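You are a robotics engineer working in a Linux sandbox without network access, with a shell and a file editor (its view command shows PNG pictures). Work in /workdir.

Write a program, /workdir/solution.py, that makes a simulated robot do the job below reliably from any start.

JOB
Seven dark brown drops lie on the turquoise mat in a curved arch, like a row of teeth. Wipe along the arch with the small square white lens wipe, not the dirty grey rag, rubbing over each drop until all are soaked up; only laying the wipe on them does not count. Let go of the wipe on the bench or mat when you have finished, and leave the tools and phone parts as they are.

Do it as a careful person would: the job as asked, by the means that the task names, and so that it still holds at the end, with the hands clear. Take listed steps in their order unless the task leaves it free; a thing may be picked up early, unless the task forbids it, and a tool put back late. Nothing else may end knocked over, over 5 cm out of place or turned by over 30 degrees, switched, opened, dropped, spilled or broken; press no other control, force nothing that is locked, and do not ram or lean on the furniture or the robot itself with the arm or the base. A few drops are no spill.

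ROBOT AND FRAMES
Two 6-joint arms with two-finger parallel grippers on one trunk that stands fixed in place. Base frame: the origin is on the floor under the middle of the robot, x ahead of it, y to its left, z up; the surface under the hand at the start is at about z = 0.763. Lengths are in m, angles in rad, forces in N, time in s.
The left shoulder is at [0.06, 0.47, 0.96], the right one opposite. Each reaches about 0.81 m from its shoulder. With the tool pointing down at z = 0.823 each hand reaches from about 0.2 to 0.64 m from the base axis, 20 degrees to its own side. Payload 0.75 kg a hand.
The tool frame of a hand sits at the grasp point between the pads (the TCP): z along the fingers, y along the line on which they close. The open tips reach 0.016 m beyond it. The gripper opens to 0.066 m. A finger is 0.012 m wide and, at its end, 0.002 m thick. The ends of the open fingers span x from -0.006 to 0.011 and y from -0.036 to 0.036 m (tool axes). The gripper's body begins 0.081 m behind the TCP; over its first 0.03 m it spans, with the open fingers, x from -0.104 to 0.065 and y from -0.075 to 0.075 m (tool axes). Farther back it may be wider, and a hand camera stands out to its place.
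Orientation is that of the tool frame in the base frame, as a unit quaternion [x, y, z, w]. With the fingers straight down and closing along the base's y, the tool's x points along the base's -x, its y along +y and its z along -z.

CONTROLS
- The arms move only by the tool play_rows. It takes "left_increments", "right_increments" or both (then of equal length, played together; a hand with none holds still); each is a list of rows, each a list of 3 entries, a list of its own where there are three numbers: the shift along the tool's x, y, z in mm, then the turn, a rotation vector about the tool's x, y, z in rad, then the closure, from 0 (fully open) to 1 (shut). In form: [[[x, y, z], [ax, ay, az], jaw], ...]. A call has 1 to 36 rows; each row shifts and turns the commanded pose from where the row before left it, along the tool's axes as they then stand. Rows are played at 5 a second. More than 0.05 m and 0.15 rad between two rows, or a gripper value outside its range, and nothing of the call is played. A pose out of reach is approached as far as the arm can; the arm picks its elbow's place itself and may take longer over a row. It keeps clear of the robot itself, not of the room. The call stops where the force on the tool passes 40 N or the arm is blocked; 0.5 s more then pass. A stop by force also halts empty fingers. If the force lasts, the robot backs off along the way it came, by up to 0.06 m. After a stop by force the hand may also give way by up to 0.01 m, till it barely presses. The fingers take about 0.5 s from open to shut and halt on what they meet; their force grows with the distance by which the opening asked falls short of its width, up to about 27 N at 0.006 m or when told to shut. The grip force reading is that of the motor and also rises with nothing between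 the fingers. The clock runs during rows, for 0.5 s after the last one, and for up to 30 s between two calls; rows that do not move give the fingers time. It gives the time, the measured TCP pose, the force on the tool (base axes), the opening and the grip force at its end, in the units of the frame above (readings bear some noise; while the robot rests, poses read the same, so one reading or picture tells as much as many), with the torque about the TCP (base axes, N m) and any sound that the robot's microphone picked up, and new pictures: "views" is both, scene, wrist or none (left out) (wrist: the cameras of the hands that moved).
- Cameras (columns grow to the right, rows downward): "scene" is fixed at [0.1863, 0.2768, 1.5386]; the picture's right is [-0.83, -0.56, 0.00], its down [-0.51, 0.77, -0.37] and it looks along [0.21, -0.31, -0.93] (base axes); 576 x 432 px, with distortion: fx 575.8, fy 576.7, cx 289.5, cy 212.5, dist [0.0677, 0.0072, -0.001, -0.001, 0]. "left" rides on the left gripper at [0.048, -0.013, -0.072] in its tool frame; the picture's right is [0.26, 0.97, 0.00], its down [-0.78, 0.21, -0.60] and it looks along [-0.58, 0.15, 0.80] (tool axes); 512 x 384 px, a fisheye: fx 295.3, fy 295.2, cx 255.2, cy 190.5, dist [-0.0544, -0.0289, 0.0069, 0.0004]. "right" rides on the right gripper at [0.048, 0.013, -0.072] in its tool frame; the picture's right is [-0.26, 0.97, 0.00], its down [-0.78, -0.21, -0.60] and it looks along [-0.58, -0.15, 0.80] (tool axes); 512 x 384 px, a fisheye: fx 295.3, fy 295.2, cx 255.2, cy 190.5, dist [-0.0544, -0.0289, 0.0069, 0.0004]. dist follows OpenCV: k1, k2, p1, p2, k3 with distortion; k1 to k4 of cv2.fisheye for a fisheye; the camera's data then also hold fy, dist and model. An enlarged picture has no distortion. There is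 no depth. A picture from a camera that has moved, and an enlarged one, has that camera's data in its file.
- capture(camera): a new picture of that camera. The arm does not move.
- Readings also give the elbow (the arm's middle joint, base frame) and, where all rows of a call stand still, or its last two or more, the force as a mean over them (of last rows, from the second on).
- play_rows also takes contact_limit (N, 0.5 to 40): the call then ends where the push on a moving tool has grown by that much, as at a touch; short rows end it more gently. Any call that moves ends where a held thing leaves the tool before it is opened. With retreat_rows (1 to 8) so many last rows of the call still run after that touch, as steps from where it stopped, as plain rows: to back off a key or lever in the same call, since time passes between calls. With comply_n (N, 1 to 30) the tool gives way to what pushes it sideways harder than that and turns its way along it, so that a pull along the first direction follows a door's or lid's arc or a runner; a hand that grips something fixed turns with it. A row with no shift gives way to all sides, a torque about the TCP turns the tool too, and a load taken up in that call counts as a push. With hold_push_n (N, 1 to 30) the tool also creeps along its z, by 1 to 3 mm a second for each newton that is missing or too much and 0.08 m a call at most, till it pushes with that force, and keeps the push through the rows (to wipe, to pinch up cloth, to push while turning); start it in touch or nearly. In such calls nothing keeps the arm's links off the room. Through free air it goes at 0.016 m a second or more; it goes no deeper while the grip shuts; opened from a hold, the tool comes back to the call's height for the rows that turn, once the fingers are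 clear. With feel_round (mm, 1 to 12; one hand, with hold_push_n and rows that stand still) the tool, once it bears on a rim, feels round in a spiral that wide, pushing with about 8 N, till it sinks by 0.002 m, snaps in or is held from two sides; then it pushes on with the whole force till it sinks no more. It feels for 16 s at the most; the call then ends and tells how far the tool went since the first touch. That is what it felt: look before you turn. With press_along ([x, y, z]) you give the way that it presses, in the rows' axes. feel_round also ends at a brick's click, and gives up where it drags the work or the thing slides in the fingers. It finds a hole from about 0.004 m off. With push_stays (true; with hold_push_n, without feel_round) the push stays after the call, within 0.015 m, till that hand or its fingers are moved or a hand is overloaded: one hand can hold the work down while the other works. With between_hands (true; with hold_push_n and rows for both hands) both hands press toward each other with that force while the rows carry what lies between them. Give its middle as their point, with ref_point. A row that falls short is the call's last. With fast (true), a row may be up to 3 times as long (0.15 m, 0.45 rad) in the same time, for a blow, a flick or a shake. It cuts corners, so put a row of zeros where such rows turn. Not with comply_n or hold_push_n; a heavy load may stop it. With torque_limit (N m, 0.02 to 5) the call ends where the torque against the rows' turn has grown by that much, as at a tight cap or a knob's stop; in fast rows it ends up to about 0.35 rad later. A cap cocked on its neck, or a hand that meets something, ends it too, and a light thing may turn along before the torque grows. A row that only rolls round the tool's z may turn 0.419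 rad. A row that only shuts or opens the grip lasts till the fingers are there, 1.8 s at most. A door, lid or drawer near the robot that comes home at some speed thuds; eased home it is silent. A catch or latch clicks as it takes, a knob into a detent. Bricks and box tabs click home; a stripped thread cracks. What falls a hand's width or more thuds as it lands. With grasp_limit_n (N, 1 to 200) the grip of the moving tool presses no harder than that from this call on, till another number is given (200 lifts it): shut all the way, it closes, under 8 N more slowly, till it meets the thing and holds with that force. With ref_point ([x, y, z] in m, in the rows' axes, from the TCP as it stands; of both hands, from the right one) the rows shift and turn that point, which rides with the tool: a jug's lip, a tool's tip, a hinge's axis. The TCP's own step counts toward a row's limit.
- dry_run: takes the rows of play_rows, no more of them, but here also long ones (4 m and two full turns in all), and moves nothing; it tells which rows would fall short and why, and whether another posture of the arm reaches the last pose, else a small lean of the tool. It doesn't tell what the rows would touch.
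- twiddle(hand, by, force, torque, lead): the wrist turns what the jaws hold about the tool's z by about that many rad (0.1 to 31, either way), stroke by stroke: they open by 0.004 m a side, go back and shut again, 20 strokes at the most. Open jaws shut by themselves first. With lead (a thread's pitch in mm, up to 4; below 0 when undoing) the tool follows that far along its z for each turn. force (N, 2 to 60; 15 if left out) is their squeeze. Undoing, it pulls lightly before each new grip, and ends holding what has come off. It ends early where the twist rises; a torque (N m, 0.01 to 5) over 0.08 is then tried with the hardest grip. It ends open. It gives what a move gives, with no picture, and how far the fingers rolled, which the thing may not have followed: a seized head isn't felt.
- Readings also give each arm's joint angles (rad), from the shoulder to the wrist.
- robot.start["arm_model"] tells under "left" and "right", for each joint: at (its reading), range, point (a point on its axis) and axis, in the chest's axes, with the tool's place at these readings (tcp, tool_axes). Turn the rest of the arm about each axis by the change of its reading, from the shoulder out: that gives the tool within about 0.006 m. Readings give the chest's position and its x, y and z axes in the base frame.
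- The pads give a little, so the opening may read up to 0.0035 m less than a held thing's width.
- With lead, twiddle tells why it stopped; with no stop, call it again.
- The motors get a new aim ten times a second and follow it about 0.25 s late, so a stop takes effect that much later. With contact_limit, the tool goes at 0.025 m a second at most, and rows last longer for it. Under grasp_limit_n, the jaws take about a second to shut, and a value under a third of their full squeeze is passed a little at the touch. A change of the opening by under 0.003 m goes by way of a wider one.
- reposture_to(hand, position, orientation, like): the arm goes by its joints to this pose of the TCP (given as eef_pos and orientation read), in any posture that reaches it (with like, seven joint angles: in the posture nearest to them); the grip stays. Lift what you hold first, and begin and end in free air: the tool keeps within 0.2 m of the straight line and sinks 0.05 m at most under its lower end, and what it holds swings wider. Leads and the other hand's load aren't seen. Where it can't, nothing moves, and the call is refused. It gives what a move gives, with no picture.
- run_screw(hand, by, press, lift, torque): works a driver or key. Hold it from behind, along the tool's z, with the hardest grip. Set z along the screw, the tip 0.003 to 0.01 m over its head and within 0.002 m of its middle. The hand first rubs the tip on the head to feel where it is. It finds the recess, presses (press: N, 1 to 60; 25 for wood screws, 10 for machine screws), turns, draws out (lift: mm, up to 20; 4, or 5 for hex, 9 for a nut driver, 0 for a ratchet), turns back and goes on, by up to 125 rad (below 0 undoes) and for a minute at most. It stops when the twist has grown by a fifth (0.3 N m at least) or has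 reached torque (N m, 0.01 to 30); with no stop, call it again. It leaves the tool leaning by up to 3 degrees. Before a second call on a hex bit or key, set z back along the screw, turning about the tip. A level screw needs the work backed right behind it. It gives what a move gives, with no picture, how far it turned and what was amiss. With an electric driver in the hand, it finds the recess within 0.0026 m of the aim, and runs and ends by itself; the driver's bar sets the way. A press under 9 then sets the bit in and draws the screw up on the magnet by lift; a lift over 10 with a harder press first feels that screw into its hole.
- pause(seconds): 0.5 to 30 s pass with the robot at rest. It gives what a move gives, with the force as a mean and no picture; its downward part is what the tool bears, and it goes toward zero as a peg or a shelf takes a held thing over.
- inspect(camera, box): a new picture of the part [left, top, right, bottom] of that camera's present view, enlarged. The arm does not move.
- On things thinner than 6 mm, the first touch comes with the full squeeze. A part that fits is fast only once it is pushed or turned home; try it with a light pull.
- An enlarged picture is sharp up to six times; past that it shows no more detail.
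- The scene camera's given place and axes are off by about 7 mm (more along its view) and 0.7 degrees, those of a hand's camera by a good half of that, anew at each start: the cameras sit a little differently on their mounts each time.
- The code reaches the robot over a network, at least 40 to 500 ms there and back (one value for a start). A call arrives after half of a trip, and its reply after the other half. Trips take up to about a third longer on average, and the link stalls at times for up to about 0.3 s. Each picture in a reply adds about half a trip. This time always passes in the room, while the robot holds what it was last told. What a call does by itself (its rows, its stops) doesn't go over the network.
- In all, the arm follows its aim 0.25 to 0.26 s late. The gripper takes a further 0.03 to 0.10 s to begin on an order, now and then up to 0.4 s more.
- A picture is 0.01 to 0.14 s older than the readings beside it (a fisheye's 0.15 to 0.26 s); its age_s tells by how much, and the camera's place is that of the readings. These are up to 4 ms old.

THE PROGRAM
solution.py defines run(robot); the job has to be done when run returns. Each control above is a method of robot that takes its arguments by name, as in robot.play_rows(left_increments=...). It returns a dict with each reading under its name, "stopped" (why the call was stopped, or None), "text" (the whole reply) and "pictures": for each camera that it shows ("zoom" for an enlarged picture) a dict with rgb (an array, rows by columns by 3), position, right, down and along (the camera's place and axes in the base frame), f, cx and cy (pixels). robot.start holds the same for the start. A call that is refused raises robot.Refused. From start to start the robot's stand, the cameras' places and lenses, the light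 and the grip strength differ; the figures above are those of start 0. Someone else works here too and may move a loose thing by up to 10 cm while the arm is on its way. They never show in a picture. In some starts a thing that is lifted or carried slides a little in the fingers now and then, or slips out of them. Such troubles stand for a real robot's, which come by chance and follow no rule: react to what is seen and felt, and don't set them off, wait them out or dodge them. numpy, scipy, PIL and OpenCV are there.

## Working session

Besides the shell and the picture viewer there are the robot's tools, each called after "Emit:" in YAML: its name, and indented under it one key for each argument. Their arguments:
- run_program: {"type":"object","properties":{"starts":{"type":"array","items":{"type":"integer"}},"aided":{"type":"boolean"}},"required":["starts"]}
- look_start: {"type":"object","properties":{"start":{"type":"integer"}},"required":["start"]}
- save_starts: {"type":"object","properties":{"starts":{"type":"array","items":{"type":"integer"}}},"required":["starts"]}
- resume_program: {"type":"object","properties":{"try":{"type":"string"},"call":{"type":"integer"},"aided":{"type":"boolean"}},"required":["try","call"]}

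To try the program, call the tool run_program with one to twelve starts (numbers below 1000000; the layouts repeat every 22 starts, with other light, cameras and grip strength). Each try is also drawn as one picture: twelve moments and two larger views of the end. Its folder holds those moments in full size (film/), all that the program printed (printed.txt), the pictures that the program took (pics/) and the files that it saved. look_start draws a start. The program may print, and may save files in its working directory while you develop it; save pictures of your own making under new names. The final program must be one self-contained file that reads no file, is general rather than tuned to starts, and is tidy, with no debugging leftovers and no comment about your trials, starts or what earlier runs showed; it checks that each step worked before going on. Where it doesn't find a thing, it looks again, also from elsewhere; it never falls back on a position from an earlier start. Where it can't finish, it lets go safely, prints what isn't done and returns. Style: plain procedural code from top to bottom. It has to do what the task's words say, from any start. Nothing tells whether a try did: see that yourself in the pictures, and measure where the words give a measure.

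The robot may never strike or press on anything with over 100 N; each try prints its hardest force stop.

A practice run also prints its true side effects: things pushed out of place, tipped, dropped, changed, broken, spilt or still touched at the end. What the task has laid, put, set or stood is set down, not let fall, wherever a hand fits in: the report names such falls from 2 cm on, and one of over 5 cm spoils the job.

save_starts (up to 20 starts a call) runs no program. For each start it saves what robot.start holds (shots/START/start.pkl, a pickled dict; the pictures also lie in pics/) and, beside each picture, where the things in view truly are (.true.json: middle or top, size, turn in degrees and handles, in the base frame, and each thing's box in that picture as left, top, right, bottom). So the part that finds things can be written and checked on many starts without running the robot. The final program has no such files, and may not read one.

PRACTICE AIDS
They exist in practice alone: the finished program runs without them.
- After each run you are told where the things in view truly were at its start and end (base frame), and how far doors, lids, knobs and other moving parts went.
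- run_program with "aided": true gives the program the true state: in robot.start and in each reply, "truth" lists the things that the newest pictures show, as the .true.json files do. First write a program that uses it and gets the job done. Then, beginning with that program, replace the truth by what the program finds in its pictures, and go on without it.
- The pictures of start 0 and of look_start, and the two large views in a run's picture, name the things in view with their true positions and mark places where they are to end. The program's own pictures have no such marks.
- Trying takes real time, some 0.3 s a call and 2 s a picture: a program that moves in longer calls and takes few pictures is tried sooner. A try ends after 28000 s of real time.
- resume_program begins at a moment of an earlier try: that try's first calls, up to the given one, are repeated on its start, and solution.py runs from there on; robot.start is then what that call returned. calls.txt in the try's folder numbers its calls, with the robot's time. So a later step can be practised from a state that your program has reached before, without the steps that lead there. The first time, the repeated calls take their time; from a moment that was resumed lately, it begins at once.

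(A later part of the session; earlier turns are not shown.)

View /tmp/o.png

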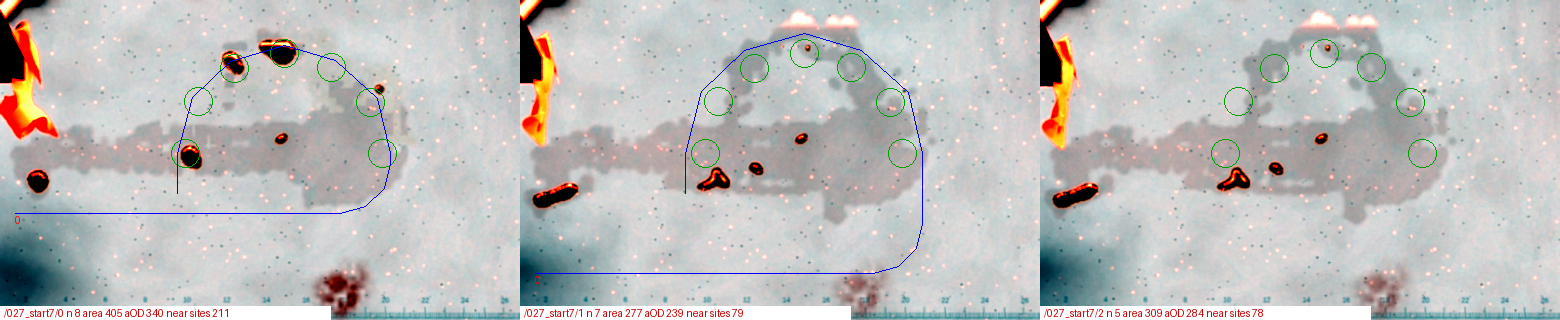

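```bash
cd /workdir; cat dev/main.py
```

```text
"""Wipe the arch of drops off the repair mat with the white lens wipe (left hand)."""
import cv2
import numpy as np
from scipy.ndimage import gaussian_filter1d
from scipy.spatial.transform import Rotation

MAT_Z = 0.763
TOUCH_Z = MAT_Z + 0.016                 # TCP height with the fingertips on the mat
HOP_Z = TOUCH_Z + 0.035                 # TCP height between strokes
LOOK_Z = TOUCH_Z + 0.09                 # TCP height from which the hand camera sees the whole wipe
DOWN = np.diag([-1.0, 1.0, -1.0])       # fingers down, closing along the base's y
SHOULDER = np.array([0.06, 0.47])
REACH = 0.62                            # of the fingertips on the mat, from the shoulder
YAW_MIDDLE, YAW_RANGE = -0.8, 2.7       # how far the wrist can turn the hand about the vertical
RIGHT_PARK = [0.19, -0.18, 1.05]
LEFT_PARKS = [[0.36, 0.42, 1.0], [0.22, 0.3, 1.05], [0.42, 0.5, 1.05]]
SLACK = 0.0075                          # how far joint friction makes the tool trail its command
SLOPE = 0.03                            # how far the hand goes on while it lands
RUB_SPEED = 0.022                       # a faster wipe skims over the liquid
BULK = 0.008                            # how far the middle of the trailing wipe lies to the right of the fingertips
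DROPS = 7

CELL = 0.0005                           # maps of the bench: columns run along x, rows along y
ORIGIN = np.array([0.15, -0.2])
GRID = ORIGIN + CELL * np.dstack(np.meshgrid(np.arange(1000), np.arange(1400)))
def log(*a):  # DEV
    with open('log.txt', 'a') as f: print(*[np.round(x, 4).tolist() if isinstance(x, np.ndarray) else x for x in a], file=f)  # DEV


# ---------------------------------------------------------------- seeing

def cells(points):
    """Column and row in the maps of base-frame points."""
    return np.clip(np.rint((np.asarray(points) - ORIGIN) / CELL), 0, [999, 1399]).astype(np.int32)


def value_at(field, points):
    index = cells(points)
    return field[index[..., 1], index[..., 0]]


def disc(width):
    size = int(width / CELL) | 1
    return cv2.getStructuringElement(cv2.MORPH_ELLIPSE, (size, size))


def band(path, width):
    """Map of the ground along a path."""
    return cv2.polylines(np.zeros(GRID.shape[:2], np.uint8), [cells(path)], False, 1, int(width / CELL))


def project(picture, points):
    """Pixels at which points on the mat appear in a picture."""
    rays = np.concatenate([points, np.full_like(points[..., :1], MAT_Z)], -1) - picture["position"]
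    x, y, z = (rays @ np.asarray(picture[axis]) for axis in ("right", "down", "along"))
    radius = np.maximum(np.hypot(x, y), 1e-9)
    angle = np.minimum(np.arctan2(radius, z), 1.2)
    k = picture.get("dist")
    if picture.get("model") == "fisheye":
        bent = angle * np.polyval([*k[::-1], 1], angle ** 2)
    elif k is not None:
        bent = np.tan(angle) * np.polyval([k[4], k[1], k[0], 1], np.tan(angle) ** 2)
    else:
        bent = np.tan(angle)
    return np.stack([picture["cx"] + picture["f"] * bent * x / radius,
                     picture["cy"] + picture.get("fy", picture["f"]) * bent * y / radius], -1)


def top_view(picture, shift=0.0):
    """Maps of a picture: where it shows bare mat, liquid, something pale or white, and something dark."""
    pixels = project(picture, GRID - shift).astype(np.float32)
    colours = cv2.remap(picture["rgb"].astype(np.float32), pixels[..., 0], pixels[..., 1], cv2.INTER_LINEAR)
    colours = cv2.GaussianBlur(colours, (0, 0), 1.0)
    red, green, blue = colours.transpose(2, 0, 1)
    turquoise = (np.minimum(green, blue) > 1.5 * red) & (green > 0.74 * blue) & (blue > 0.9 * green) & (green > 45)
    mat_colour = np.median(colours[turquoise], axis=0) if turquoise.any() else np.inf
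    r, g, b = (colours / mat_colour).transpose(2, 0, 1)
    liquid = (g > 1.13 * b) & (g < 0.8) & (r * b < 1.3 * g * g)
    pale = (red > 0.78 * blue) & (blue > 0.5 * red) & (r > 1.4)
    return {"mat": (g > 0.3) & (g > 0.78 * b) & (g < 1.13 * b) & (r < 1.5 * g),
            "liquid": liquid, "pale": pale, "white": pale & (g > 0.95),
            "dark": (g < 0.5) & (r > 1.7 * g) & ~liquid}


def blobs(mask, operation, width):
    """Middle, area and convex outline of each patch of a cleaned mask, the largest first."""
    mask = cv2.morphologyEx(mask.astype(np.uint8), operation, disc(width))
    found = []
    for outline in cv2.findContours(mask, cv2.RETR_EXTERNAL, cv2.CHAIN_APPROX_SIMPLE)[0]:
        hull = cv2.convexHull(outline)
        moments = cv2.moments(hull)
        if moments["m00"] > 0:
            middle = ORIGIN + CELL * np.array([moments["m10"], moments["m01"]]) / moments["m00"]
            found.append((middle, moments["m00"] * CELL ** 2, hull))
    return sorted(found, key=lambda blob: -blob[1])


def find_drops(view):
    """The longest chain of drops with mat around them, in order from its left end to its right."""
    ring = 0.012 * np.array([[np.cos(a), np.sin(a)] for a in np.arange(0, 6.2, 0.2)])
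    drops = np.array([middle for middle, area, _ in blobs(view["liquid"], cv2.MORPH_CLOSE, 0.003)
                      if 4e-5 < area < 3e-4 and value_at(view["mat"], middle + ring).mean() > 0.7])
    if len(drops) < 3:
        return np.zeros((0, 2))
    linked = np.linalg.matrix_power(np.linalg.norm(drops[:, None] - drops, axis=2) < 0.055, len(drops))
    drops = drops[linked[np.argmax(linked.sum(axis=1))]]
    angles = np.arctan2(*(drops - drops.mean(axis=0)).T)
    order = np.argsort(angles)
    gaps = np.diff(angles[order], append=angles[order[0]] + 2 * np.pi)
    drops = np.roll(drops[order], -1 - np.argmax(gaps), axis=0)
    return drops if drops[0, 1] > drops[-1, 1] else drops[::-1]


def find_wipe(view, bench):
    """Middle of the wipe: a white square, or a pale crumpled thing on ground that was clear before."""
    for middle, area, hull in blobs(view["pale"], cv2.MORPH_OPEN, 0.009):
        if not 1.2e-4 < area < 9e-3 or np.linalg.norm(middle - bench["arch"].mean(axis=0)) > 0.25:
            continue
        sides = CELL * np.array(cv2.minAreaRect(hull)[1])
        square = area > max(3.5e-3, 0.8 * sides.prod()) and sides.max() < 1.5 * sides.min()
        if square and value_at(view["white"], middle) or value_at(bench["clear"], middle):
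            cv2.fillConvexPoly(bench["clear"], hull, 1)
            return middle
    return None


def scene_view(robot, shift=0.0, around=None):
    """Top view from the scene camera, enlarged round a place if one is given."""
    picture = robot.start["pictures"]["scene"]
    if around is None:
        return top_view(robot.capture(camera="scene")["pictures"]["scene"], shift)
    corners = project(picture, around - shift + 0.115 * np.array([[-1, -1], [-1, 1], [1, -1], [1, 1]]))
    corners = np.clip(corners, 0, np.array(picture["rgb"].shape[1::-1]) - 1).astype(int)
    log("ZOOM")  # DEV
    box = corners.min(axis=0).tolist() + corners.max(axis=0).tolist()
    return top_view(robot.inspect(camera="scene", box=box)["pictures"]["zoom"], shift)


def hand_view(arm):
    arm["now"] = arm["robot"].pause(seconds=0.5)
    return top_view(arm["robot"].capture(camera="left")["pictures"]["left"])


# ---------------------------------------------------------------- moving
# A pose is [x, y, z, roll, pitch, yaw] of the TCP; with all angles zero the hand stands as DOWN.

def axes_of(pose):
    return Rotation.from_euler("XYZ", pose[3:]).as_matrix() @ DOWN


def tcp(arm):
    return np.array(arm["now"][arm["hand"] + "_eef_pos"])


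def aim_at_reading(arm):
    turn = Rotation.from_quat(arm["now"][arm["hand"] + "_orientation"]) * Rotation.from_matrix(DOWN)
    roll, pitch, yaw = turn.as_euler("XYZ")
    arm["aim"] = np.array([*tcp(arm), roll, pitch, np.unwrap([arm["aim"][5], yaw])[1]])


def new_arm(robot, hand):
    arm = {"robot": robot, "hand": hand, "now": robot.start, "jaw": 0.0, "aim": np.zeros(6)}
    aim_at_reading(arm)
    return arm


def play(arm, poses, push=None):
    """Lead the hand through poses, one a row, bearing down if a push is given; False if it did not get through."""
    options = {"hold_push_n": push, "press_along": (-axes_of(arm["aim"])[2]).tolist()} if push else {}
    rows = []
    for pose in np.array(poses):
        if push:
            pose[2] = arm["aim"][2]
        axes = axes_of(arm["aim"])
        turn = Rotation.from_matrix(axes.T @ axes_of(pose)).as_rotvec()
        rows.append([(1000 * (pose - arm["aim"])[:3] @ axes).tolist(), turn.tolist(), arm["jaw"]])
        arm["aim"] = pose
    arm["now"] = arm["robot"].play_rows(**{arm["hand"] + "_increments": rows}, views="none", **options)
    n = arm["now"]; h = arm["hand"]  # DEV
    log("   ", len(rows), push or "", "t", n["time"], tcp(arm), ((arm["aim"][:3] - tcp(arm)) * 1000).round(), arm["aim"][3:].round(2), "F", n[h + "_force"], "open", n[h + "_opening"], (n["stopped"] or "")[:60], "REACH" if "out of reach" in n["text"] else "", [k for k in n if len(k) > 28 and "allow" not in k] or "")  # DEV
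    if arm["now"]["stopped"] or "out of reach" in arm["now"]["text"]:
        aim_at_reading(arm)
        return False
    if push:
        arm["aim"][2] = tcp(arm)[2] - 0.01
    return True


def evenly(points, lengths):
    """Points along a line of points, at most one apart when its pieces have these lengths."""
    along = np.concatenate([[0], np.cumsum(lengths)])
    marks = np.linspace(0, along[-1], int(along[-1]) + 2)
    return np.column_stack([np.interp(marks, along, axis) for axis in np.transpose(points)])


def follow(arm, poses, speed, push=None):
    """Go through poses at a speed (one for all, or one for each), slower where the hand turns."""
    poses = np.vstack([arm["aim"], poses])
    change = np.diff(poses, axis=0)
    shifts = np.linalg.norm(change[:, :2] if push else change[:, :3], axis=1)
    rows = evenly(poses, np.maximum(5 * shifts / speed, np.linalg.norm(change[:, 3:], axis=1) / 0.125))[1:]
    return all(play(arm, part, push) for part in np.array_split(rows, np.ceil(len(rows) / 36)))


def move(arm, place, angles=(0, 0, 0), speed=0.15):
    """Go straight to a pose, and correct until the reading is near it."""
    target = np.array([*place, *angles], dtype=float)
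    for _ in range(3):
        if follow(arm, target, speed):
            if np.linalg.norm(place - tcp(arm)) < 0.022:
                return True
            target[:3] += np.clip(place - tcp(arm), -0.015, 0.015)
    return False


def rise(arm, height):
    return arm["aim"][2] >= height or move(arm, [*arm["aim"][:2], height], arm["aim"][3:], 0.075)


def touch_down(arm, place, angles):
    """Lower the fingertips onto the mat at a place, until they bear on it."""
    if not (move(arm, [*place, HOP_Z], angles) and move(arm, [*place, TOUCH_Z + 0.002], angles, 0.06)):
        return False
    for _ in range(4):
        before = tcp(arm)[2]
        play(arm, [arm["aim"]] * 3, push=4)
        if tcp(arm)[2] < TOUCH_Z + 0.008 and before - tcp(arm)[2] < 0.002:
            return True
    return False


def unit(vectors):
    return vectors / np.linalg.norm(vectors, axis=-1, keepdims=True)


def left_of(ways):
    return ways[..., ::-1] * [-1, 1]


def yaw_along(ways):
    """Yaws at which the right finger leads along these ways, in the turn that the wrist reaches best."""
    yaws = np.unwrap(np.arctan2(ways[:, 0], -ways[:, 1]))
    return yaws - 2 * np.pi * np.round(((yaws.min() + yaws.max()) / 2 - YAW_MIDDLE) / (2 * np.pi))


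def glide(arm, path, speeds):
    """Land on a slope and rub along a path, at a speed for each of its points.

    The hand turns with the path, so that the wipe always trails behind it and is not rolled into a ball.
    It leans outward where the arm is nearly stretched, and aims ahead by the slack of the joints.
    """
    log("GLIDE", np.array(path))  # DEV
    marks = evenly(np.column_stack([path, speeds]), np.linalg.norm(np.diff(path, axis=0), axis=1) / 0.002)
    points, speeds = marks[:, :2], marks[:, 2]
    ways = unit(gaussian_filter1d(np.gradient(points, axis=0), 5, axis=0, mode="nearest"))
    outward = unit(points - SHOULDER)
    lean = outward * np.clip(4 * (np.linalg.norm(points - SHOULDER, axis=1, keepdims=True) - 0.53), 0, 0.3)
    aims = points - (TOUCH_Z - MAT_Z) * lean
    for axis in (outward, left_of(outward)):
        aims += SLACK * axis * np.clip(3 * (ways * axis).sum(axis=1, keepdims=True), -1, 1)
    yaws = np.clip(yaw_along(ways), YAW_MIDDLE - YAW_RANGE, YAW_MIDDLE + YAW_RANGE)
    poses = np.column_stack([aims, np.full(len(aims), TOUCH_Z - 0.004), lean[:, 1], -lean[:, 0], yaws])

    if not (rise(arm, HOP_Z) and move(arm, [*aims[0] - SLOPE * ways[0], HOP_Z], poses[0, 3:])
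            and follow(arm, poses[0], 0.05)):
        return False
    side = left_of(ways[0])
    poses[:, :2] += side * np.clip((aims[0] - SLACK * ways[0] - tcp(arm)[:2]) @ side, -0.01, 0.01)
    return (follow(arm, poses[1:], speeds[1:], push=2) and tcp(arm)[2] < TOUCH_Z + 0.01
            and np.linalg.norm(tcp(arm)[:2] - points[-1]) < 0.025)


def holding(arm):
    return arm["jaw"] == 1.0 and 0.0004 < arm["now"]["left_opening"] < 0.015


# ---------------------------------------------------------------- the steps of the job

def study_bench(arm):
    """Find the arch, the wipe and the clear ground, in the frame in which the arm reads its own place."""
    robot = arm["robot"]
    arch = np.zeros((0, 2))
    for park in LEFT_PARKS:
        move(arm, park)
        picture = robot.capture(camera="scene")["pictures"]["scene"]
        rough = find_drops(top_view(picture))
        if len(rough):
            arch = max(arch, rough, find_drops(scene_view(robot, around=rough.mean(axis=0))), key=len)
        if len(arch) >= DROPS:
            break
    log("arch", arch)  # DEV
    if len(arch) < 4:
        return None

    # The hand camera, low over the drops, tells by how much the scene camera is off.
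    for back, height in ((0.005, HOP_Z), (0.03, HOP_Z + 0.02), (-0.02, HOP_Z + 0.04)):
        above = arch.mean(axis=0) - [back, 0]
        move(arm, [*above, LOOK_Z + 0.04])
        move(arm, [*above, height], speed=0.1)
        seen = find_drops(hand_view(arm))
        pairs = (seen[:, None] - arch).reshape(-1, 2)
        agree = np.linalg.norm(pairs[:, None] - pairs, axis=2) < 0.007
        if len(pairs) and agree.sum(axis=1).max() >= 4:
            break
    else:
        return None
    shift = np.median(pairs[agree[np.argmax(agree.sum(axis=1))]], axis=0)
    log("seen", seen, "shift", shift, "from", agree.sum(axis=1).max())  # DEV
    return map_bench(top_view(picture, shift), arch + shift, shift)


def map_bench(view, arch, shift):
    rubbed = band(arch, 0.03)
    clear = cv2.morphologyEx(view["mat"].astype(np.uint8), cv2.MORPH_CLOSE, disc(0.003)) | rubbed
    bench = {"arch": arch, "shift": shift, "clear": clear, "rubbed": 2.0 * rubbed,
             "home": arch[0] + [-0.01, 0.09]}
    bench["wipe"] = find_wipe(view, bench)
    return bench


def hover_over_wipe(arm, bench):
    """Bring the hand over the wipe and see that it is there; look for it afresh where it is not."""
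    for park in [None] + LEFT_PARKS:
        if park is not None:
            rise(arm, LOOK_Z + 0.06)
            move(arm, park)
            bench["wipe"] = find_wipe(scene_view(arm["robot"], bench["shift"]), bench)
        for _ in range(3):
            if bench["wipe"] is None:
                break
            move(arm, [*bench["wipe"] + [0.005, 0], LOOK_Z])
            seen = find_wipe(hand_view(arm), bench)
            log("wipe", bench["wipe"], "hand camera", seen)  # DEV
            if seen is not None and np.linalg.norm(seen - bench["wipe"]) < 0.016:
                return True
            bench["wipe"] = seen
    return False


def pick_up_wipe(arm, bench):
    """Pinch up a fold of the wipe. Both fingertips must bear on it, so each new try leans the hand anew."""
    for lean in (0, -0.05, 0.05, -0.09, 0.09, -0.025, 0.025, 0):
        arm["jaw"] = 0.0
        rise(arm, LOOK_Z)
        if not hover_over_wipe(arm, bench):
            return False
        arm["jaw"] = 0.3
        if touch_down(arm, bench["wipe"] + [0.004, -0.004], (lean, 0, 0)):
            arm["jaw"] = 1.0
            play(arm, [arm["aim"]] * 3)
            rise(arm, HOP_Z)
            log("PINCH", lean, holding(arm), arm["now"]["left_opening"], arm["now"]["left_grasp_force"])  # DEV
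            if holding(arm):
                return True
    return False


def rub(arm, bench, path, speeds):
    """Rub along a path with the wipe; where that fails, take the wipe up again if need be and repeat."""
    for _ in range(4):
        if not (holding(arm) or pick_up_wipe(arm, bench)):
            return False
        done = glide(arm, path, speeds)
        bench["wipe"] = tcp(arm)[:2]
        rise(arm, HOP_Z)
        if done and holding(arm):
            return True
    return False


def rub_arch(arm, bench):
    """Rub along the whole arch twice, the second time slowly, each time running out over the mat before it."""
    arch = bench["arch"]
    across = unit(arch[0] - arch[-1])
    inward = left_of(across)
    line = arch + 0.004 * unit(arch - (arch[0] + arch[-1]) / 2)
    turn = np.radians([0, 30, 60, 90])[:, None]
    for lane, speed in ((0.055, RUB_SPEED), (0.035, 0.6 * RUB_SPEED)):
        bend = line[-1] + (lane - 0.025) * inward + 0.025 * (np.sin(turn) * inward + (1 - np.cos(turn)) * across)
        path = np.array([line[0] + 0.025 * inward, *line, *bend, line[0] + lane * inward + 0.07 * across])
        speeds = [RUB_SPEED] + [speed] * (len(line) + 1) + [RUB_SPEED] * len(bend)
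        if not rub(arm, bench, path, speeds):
            return False
        bench["rubbed"] += band(path[len(line):] - BULK * inward, 0.03)
    return True


def find_puddles(arm, bench):
    """Hold the wipe aside and see what liquid is left, the largest puddle first; None if the view is blocked."""
    ground = cv2.dilate(np.uint8(bench["rubbed"] > 0), disc(0.05)) & bench["clear"]
    rise(arm, HOP_Z)
    for place, roll in [([*bench["home"], LOOK_Z - 0.015], -0.7)] + [(park, 0) for park in LEFT_PARKS]:
        move(arm, place, (roll, 0, 0))
        view = scene_view(arm["robot"], bench["shift"], bench["arch"].mean(axis=0) - [0.03, 0])
        hidden = view["dark"] & (bench["rubbed"] > 0) & (GRID[..., 1] < bench["home"][1] - 0.025)
        log("hidden", hidden.sum() * CELL ** 2 * 1e6)  # DEV
        if hidden.sum() * CELL ** 2 < 2e-4:
            break
    else:
        return None
    found = [(middle, area) for middle, area, _ in blobs(view["liquid"], cv2.MORPH_CLOSE, 0.002)
             if area > 2e-6 and value_at(ground, middle)]
    log("SURVEY t", arm["now"]["time"], "area", round(sum(a for _, a in found) * 1e6), [(round(a * 1e6), *m.round(3).tolist()) for m, a in found])  # DEV
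    return found


def stroke_through(bench, room, puddle, sideways, yaw):
    """A stroke, straight or curved, through a puddle and on over the driest mat, clear of other things."""
    along = np.arange(-0.015 - SLOPE, 0.096, 0.005)
    start, middle = np.searchsorted(along, [-0.016, -0.001])
    weights = np.exp(-along[middle:] / 0.05)
    best = None
    for heading in np.radians(np.arange(0, 360, 15)):
        for curve in (0, 10, -10, 20, -20):
            angles = heading + curve * np.maximum(along, 0)
            ways = np.column_stack([np.cos(angles), np.sin(angles)])
            swath = 0.005 * np.cumsum(ways, axis=0)
            swath += puddle - swath[middle]
            path = swath + sideways * left_of(ways)
            yaws = yaw_along(ways)
            cost = (np.average(value_at(bench["wetness"], swath[middle:]), weights=weights)
                    + 200 * max(0, 0.034 - value_at(room, path).min())
                    + 200 * max(0, np.linalg.norm(path - SHOULDER, axis=1).max() - REACH)
                    + 5 * max(0, np.abs(yaws - YAW_MIDDLE).max() - YAW_RANGE)
                    + 0.04 * abs(yaws[0] - yaw) + 0.005 * abs(curve))
            if best is None or cost < best[0]:
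                best = cost, path[start:], swath[middle:]
    log("STROKE", puddle, "to", best[1][-1], "cost", round(best[0], 2), "path", best[1][::4])  # DEV
    return best[1:]


def rub_leftovers(arm, bench):
    """Rub over whatever liquid is still to be seen, until there is none."""
    room = CELL * cv2.distanceTransform(bench["clear"], cv2.DIST_L2, 5)
    for sideways in (BULK, 0.5 * BULK, 1.5 * BULK) * 3:
        puddles = find_puddles(arm, bench)
        if not puddles:
            return puddles == []
        passed = np.zeros_like(bench["clear"])
        for middle, area in puddles[:4]:
            if value_at(passed, middle):
                continue
            bench["wetness"] = cv2.blur(np.minimum(bench["rubbed"], 2), (40, 40))
            path, swath = stroke_through(bench, room, middle, sideways, arm["aim"][5])
            if not rub(arm, bench, path, [RUB_SPEED] * len(path)):
                return False
            passed |= band(swath[:-4], 0.016)
            bench["rubbed"] += band(swath[:-4], 0.025) * min(1, 0.3 + area / 5e-5)
    return find_puddles(arm, bench) == []


def put_down_wipe(arm, bench):
    """Lay the wipe on the mat, trailing it out, let go, and see that it stays there."""
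    path = bench["home"] - np.array([[0, 0.015], [0, 0.04]])
    for _ in range(4):
        glide(arm, path, [RUB_SPEED] * 2)
        move(arm, [*tcp(arm)[:2], TOUCH_Z + 0.012], speed=0.03)
        arm["jaw"] = 0.4
        play(arm, [arm["aim"]] * 4)
        arm["jaw"] = 0.0
        rise(arm, HOP_Z)
        move(arm, [*path[1] - [0.05, 0], HOP_Z])
        lying = hand_view(arm)["pale"] & (np.linalg.norm(GRID - path[1] - [0.005, 0.01], axis=2) < 0.03)
        log("lying", lying.sum() * CELL ** 2 * 1e6)  # DEV
        if lying.sum() * CELL ** 2 > 6e-5:
            return True
    return False


def run(robot):
    move(new_arm(robot, "right"), RIGHT_PARK)
    arm = new_arm(robot, "left")
    bench = study_bench(arm)
    pick_up_wipe(arm, bench)
    log("arch rubbed", rub_arch(arm, bench))
    log("clean", rub_leftovers(arm, bench))
    log("put down", put_down_wipe(arm, bench))
    rise(arm, LOOK_Z + 0.06)
    move(arm, LEFT_PARKS[0])
    robot.pause(seconds=20); scene_view(robot, bench["shift"], bench["arch"].mean(axis=0) - [0.03, -0.02])  # DEV
```

```bash
cd /workdir; cat dev/build.py; cat dev/x6.py; cat dev/ov.py; cat dev/vol.py; ls runs; ls dev
```

```text
"""build.py EXP RUN: solution.py = main.py without run() + bench data of an earlier run + experiment"""
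import sys,re,glob,json,ast,base64,numpy as np,cv2
from PIL import Image
sys.path.insert(0,'/workdir/dev'); import main as M
def lp(f):
    j=json.load(open(f[:-4]+'.json')); p={k:(np.array(v) if isinstance(v,list) else v) for k,v in j.items()}
    p['rgb']=np.array(Image.open(f).convert('RGB')); return p
s=open('/workdir/dev/main.py').read(); s=s[:s.index('def run(robot)')]
d='/workdir/runs/'+sys.argv[2]; L=open(d+'/log.txt').read().splitlines()
shift=re.search(r'shift (\[.*?\])',[l for l in L if l.startswith('seen')][0]).group(1)
arch=[l for l in L if l.startswith('arch [')][0][5:]
S=np.array(ast.literal_eval(shift)); A=np.array(ast.literal_eval(arch))
b=M.map_bench(M.top_view(lp(d+'/pics/003_scene.png'),S),A+S,S); cv2.imwrite('/tmp/clear.png',b['clear']*255)
png=base64.b64encode(cv2.imencode('.png',b['clear'],[cv2.IMWRITE_PNG_BILEVEL,1])[1]).decode()
s+='''
def resumed(robot, jaw=1.0, yaw=0.0):
    import base64
    log("arch", np.array(%s)); log("seen shift", np.array(%s))
    arm = new_arm(robot, "left"); arm["jaw"] = jaw; shift = np.array(%s); arch = np.array(%s) + shift
    robot.start["pictures"] = robot.capture(camera="scene")["pictures"]
    clear = cv2.imdecode(np.frombuffer(base64.b64decode("%s"), np.uint8), 0) > 0
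    return arm, map_bench({"mat": clear, "pale": clear & False}, arch, shift)
'''%(arch,shift,shift,arch,png)
open('/workdir/solution.py','w').write(s+open('/workdir/dev/'+sys.argv[1]).read())
def loop(arm, bench, offset, lane, speeds, end=0.085):
    arch = bench["arch"]; across = unit(arch[0] - arch[-1]); inward = left_of(across)
    line = arch + offset * unit(arch - (arch[0] + arch[-1]) / 2)
    turn = np.radians([0, 30, 60, 90])[:, None]
    bend = line[-1] + (lane - 0.025) * inward + 0.025 * (np.sin(turn) * inward + (1 - np.cos(turn)) * across)
    path = np.array([line[0] + 0.02 * inward, *line, *bend, arch[0] + lane * inward, arch[0] + lane * inward + end * across])
    rub(arm, bench, path, [speeds[0]] * (len(line) + 2) + [speeds[1]] * 4 + [speeds[2], speeds[3]][-1:])
    bench["rubbed"] += band(path[len(line):] - BULK * inward, 0.03)
def run(robot):
    arm, bench = resumed(robot)
    loop(arm, bench, 0.004, 0.03, (0.018, 0.015, 0, 0.04)); find_puddles(arm, bench)
    loop(arm, bench, 0.010, 0.06, (0.012, 0.018, 0, 0.045)); find_puddles(arm, bench)
    robot.pause(seconds=30); find_puddles(arm, bench)
"""rectified, contrast-enhanced surveys with the glides that led to them: ov.py RUN [first last]"""
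import sys,glob,json,re,ast,numpy as np,cv2
sys.path.insert(0,'/workdir/dev')
import main as M
from PIL import Image,ImageDraw
def lp(f):
    j=json.load(open(f[:-4]+'.json')); p={k:(np.array(v) if isinstance(v,list) else v) for k,v in j.items()}
    p['rgb']=np.array(Image.open(f).convert('RGB')); return p
T=[]
for arg in sys.argv[1:]:
  d,*sel=arg.split(':'); d='/workdir/runs/'+d
  L=open(d+'/log.txt').read().splitlines()
  shift=np.array(ast.literal_eval(re.search(r'shift (\[.*?\])',[l for l in L if l.startswith('seen')][0]).group(1)))
  arch=np.array(ast.literal_eval([l for l in L if l.startswith('arch [')][0][5:]))+shift
  fs=sorted(glob.glob(d+'/pics/*zoom.png'),key=lambda f:int(f.split('/')[-1].split('_')[0]))
  S=[[]]
  for l in L:
    if l.startswith('ZOOM'): S.append([])
    if l.startswith('GLIDE'): S[-1].append(np.array(ast.literal_eval(l[6:])))
  S=S[:-1][-len(fs):]; fs=fs[-len(S):]
  c=arch.mean(0)-[0.03,-0.012]; res=0.0005; W,H=520,320
  gy,gx=np.meshgrid(c[1]+res*(W/2-np.arange(W)),c[0]+res*(H/2-np.arange(H)))
  px=lambda p:((c[1]-p[1])/res+W/2,(c[0]-p[0])/res+H/2)
  for k in (eval('list(range(len(fs)))[%s]'%':'.join(sel)) if sel else range(len(fs))):
    p=lp(fs[k]); uv=M.project(p,np.dstack([gx,gy])-shift).astype(np.float32)
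    im=cv2.remap(p['rgb'].astype(np.float32),uv[...,0],uv[...,1],cv2.INTER_LINEAR)
    R,G,B=im.transpose(2,0,1); mat=((G>1.5*R)&(B>1.5*R)&(B>0.95*G)&(G>60))
    yy,xx=np.mgrid[:H,:W]/500.; X=np.stack([xx**i*yy**j for i in range(4) for j in range(4-i)],-1); w=mat.copy()
    for _ in range(8):
        bg=X@np.linalg.lstsq(X[w],im[w],rcond=None)[0]; w=mat&(B>0.985*bg[...,2])&(B<1.06*bg[...,2])
    r=(im/np.maximum(bg,1)).astype(np.float32); rs=cv2.GaussianBlur(r,(0,0),0.7)
    pud=((r[...,2]<0.6)&(G>1.02*B)&(G>R)).astype(np.uint8); pud[:15]=0; pud[:,:15]=0; out=[]
    for q in cv2.findContours(cv2.morphologyEx(pud,cv2.MORPH_CLOSE,np.ones((5,5))),cv2.RETR_EXTERNAL,cv2.CHAIN_APPROX_NONE)[0]:
        m=cv2.drawContours(np.zeros_like(pud),[cv2.convexHull(q)],-1,1,-1)>0
        if m.sum()>6:
            pos=np.array([gx[m].mean(),gy[m].mean()])
            if pos[0]<arch[:,0].max()+0.022 and pos[1]>arch[-1,1]-0.075 and np.median(r[m&(pud>0)][:,0])<0.85: out.append((m.sum()*0.25,m.sum()*0.25*-np.log(np.percentile(r[m&(pud>0)][:,1],25)),np.linalg.norm(arch-pos,axis=1).min()))
    txt='%s/%d n %d area %d aOD %d near sites %d'%(d[-11:],k,len(out),sum(o[0] for o in out),sum(o[1] for o in out),sum(o[1] for o in out if o[2]<0.015)); print(txt)
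    I=Image.fromarray(np.clip(210+(rs-1)*700,0,255).astype(np.uint8)); D=ImageDraw.Draw(I)
    for q in arch: x,y=px(q); D.ellipse([x-14,y-14,x+14,y+14],outline=(0,160,0))
    for i,s in enumerate(S[k]): D.line([px(q) for q in s],fill=(0,0,255)); D.text(px(s[-1]),str(i),fill=(255,0,0))
    D.rectangle([0,H-14,330,H],fill='white'); D.text((4,H-13),txt,fill=(200,0,0)); T.append(I)
n=min(3,len(T)); O=Image.new('RGB',(W*n,H*((len(T)+n-1)//n)))
for k,t in enumerate(T): O.paste(t,(W*(k%n),H*(k//n)))
O.save('/tmp/o.png')
"""optical density of puddles and film in the survey pictures of a run"""
import sys,glob,json,re,ast,numpy as np,cv2
sys.path.insert(0,'/workdir/dev')
import main as M
from PIL import Image
def lp(f):
    j=json.load(open(f[:-4]+'.json')); p={k:(np.array(v) if isinstance(v,list) else v) for k,v in j.items()}
    p['rgb']=np.array(Image.open(f).convert('RGB')); return p
for d in sys.argv[1:]:
  L=open(d+'/log.txt').read().splitlines()
  arch=np.array(ast.literal_eval([l for l in L if l.startswith('arch [')][0][5:]))
  fs=sorted(glob.glob(d+'/pics/*zoom.png'),key=lambda f:int(f.split('/')[-1].split('_')[0]))
  c=arch.mean(0)-[0.030,-0.005]; res=0.00035; W,H=640,420
  gy,gx=np.meshgrid(c[1]+res*(W/2-np.arange(W)),c[0]+res*(H/2-np.arange(H)))
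  for f in fs:
    p=lp(f); uv=M.project(p,np.dstack([gx,gy])).astype(np.float32)
    im=cv2.remap(p['rgb'].astype(np.float32),uv[...,0],uv[...,1],cv2.INTER_LINEAR)
    R,G,B=im.transpose(2,0,1); mat=((G>1.5*R)&(B>1.5*R)&(B>0.95*G)&(G>60))
    if mat.mean()<0.5: continue
    yy,xx=np.mgrid[:H,:W]/500.; X=np.stack([xx**i*yy**j for i in range(4) for j in range(4-i)],-1); w=mat.copy()
    for _ in range(6):
        bg=X@np.linalg.lstsq(X[w],im[w],rcond=None)[0]; w=mat&(B>0.985*bg[...,2])&(B<1.06*bg[...,2])
    r=im/np.maximum(bg,1); rs=cv2.GaussianBlur(r.astype(np.float32),(0,0),1.5)
    film=(rs[...,2]<0.972)&(rs[...,2]>0.88)&mat; a=(res*1000)**2
    pud=((r[...,2]<0.55)&(G>1.05*B)&(G>R)).astype(np.uint8); out=[]
    for k in cv2.findContours(cv2.morphologyEx(pud,cv2.MORPH_CLOSE,np.ones((7,7))),cv2.RETR_EXTERNAL,cv2.CHAIN_APPROX_NONE)[0]:
        m=cv2.drawContours(np.zeros_like(pud),[k],-1,1,-1); core=(cv2.erode(m,np.ones((5,5)))&pud)>0
        if core.sum()>3: out.append((round(m.sum()*a),*np.round(np.percentile(r[core],30,axis=0),2).tolist()))
    out.sort(reverse=True); V=sum(o[0]*-np.log(o[2]) for o in out)
    print(f[5:],'film',round(film.sum()*a),np.median(r[film],0).round(3) if film.any() else '','area',sum(o[0] for o in out),'aOD',round(V),out[:4])
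003_start0
004_start0
005_start0
005_start1
005_start2
006_start1
006_start10
006_start11
006_start2
006_start5
006_start7
007_start2
008_start2
009_start0
009_start1
009_start2
009_start7
010_start2
011_start2
012_start0
012_start1
012_start2
013_start2
014_start2
015_start1
015_start2
015_start7
016_start1
017_start2
018_start2
019_start0
019_start10
019_start18
019_start31
019_start5
019_start7
020_start31
020_start5
020_start7
021_start7
022_start5
023_start7
024_start7
025_start7
026_start0
027_start7
base.py
build.py
cam.py
chase.py
core.py
e1.py
e10.py
e11.py
e12.py
e2.py
e3.py
e4.py
e5.py
e6.py
e7.py
e8.py
e9.py
enh.py
exp.py
fake.py
left.py
main.py
main_v1.py
main_v2.py
mk.py
mont.py
ov.py
pnp.py
r1.py
t_see.py
tint.py
vis.py
vol.py
x1.py
x2.py
x3.py
x4.py
x5.py
x6.py
```

```bash
cd /workdir; for r in 021_start7 022_start5 023_start7 024_start7; do echo == $r; tail -n 3 runs/$r/calls.txt | cut -c1-160; done; python dev/vol.py runs/022_start5 runs/023_start7 runs/024_start7 2>&1 | cut -c1-170
```

```text
== 021_start7
104 394.6 s play_rows
105 395.8 s pause
106 396.1 s capture
== 022_start5
158 254.4 s inspect
159 254.6 s capture
160 254.8 s inspect
== 023_start7
79 185.1 s play_rows
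80 186.1 s play_rows
81 186.4 s inspect
== 024_start7
66 153.4 s play_rows
67 154.3 s play_rows
68 154.6 s inspect
022_start5/pics/158_zoom.png film 3315 [0.942 0.95  0.95 ] area 324 aOD 474 [(123, 0.6, 0.44, 0.27), (111, 0.63, 0.47, 0.3), (90, 0.09, 0.04, 0.03)]
023_start7/pics/046_zoom.png film 4026 [0.942 0.941 0.941] area 456 aOD 392 [(258, 0.63, 0.46, 0.29), (149, 0.58, 0.36, 0.19), (49, 0.64, 0.45, 0.27)]
023_start7/pics/073_zoom.png film 5641 [0.937 0.936 0.937] area 400 aOD 343 [(184, 0.62, 0.48, 0.31), (144, 0.58, 0.36, 0.19), (50, 0.64, 0.45, 0.27), (22, 0.6, 0.39, 0.2
023_start7/pics/098_zoom.png film 6637 [0.939 0.935 0.935] area 411 aOD 353 [(188, 0.63, 0.48, 0.32), (150, 0.58, 0.38, 0.21), (48, 0.58, 0.37, 0.19), (25, 0.63, 0.42, 0.
023_start7/pics/103_zoom.png film 6583 [0.939 0.935 0.935] area 411 aOD 354 [(188, 0.62, 0.48, 0.32), (150, 0.58, 0.38, 0.21), (48, 0.57, 0.36, 0.2), (25, 0.61, 0.42, 0.2
024_start7/pics/046_zoom.png film 4024 [0.942 0.941 0.941] area 456 aOD 392 [(258, 0.63, 0.46, 0.29), (149, 0.58, 0.36, 0.19), (49, 0.64, 0.45, 0.27)]
024_start7/pics/059_zoom.png film 4604 [0.941 0.939 0.939] area 456 aOD 398 [(260, 0.62, 0.45, 0.28), (156, 0.57, 0.36, 0.19), (40, 0.65, 0.46, 0.28)]
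024_start7/pics/070_zoom.png film 4831 [0.941 0.939 0.939] area 434 aOD 380 [(235, 0.61, 0.45, 0.28), (156, 0.57, 0.36, 0.19), (43, 0.65, 0.46, 0.28)]
024_start7/pics/082_zoom.png film 5036 [0.942 0.94  0.94 ] area 426 aOD 363 [(244, 0.61, 0.45, 0.29), (150, 0.6, 0.38, 0.2), (32, 0.67, 0.49, 0.32)]
024_start7/pics/087_zoom.png film 4979 [0.941 0.939 0.94 ] area 429 aOD 365 [(247, 0.61, 0.45, 0.29), (149, 0.6, 0.38, 0.2), (33, 0.67, 0.49, 0.31)]
```

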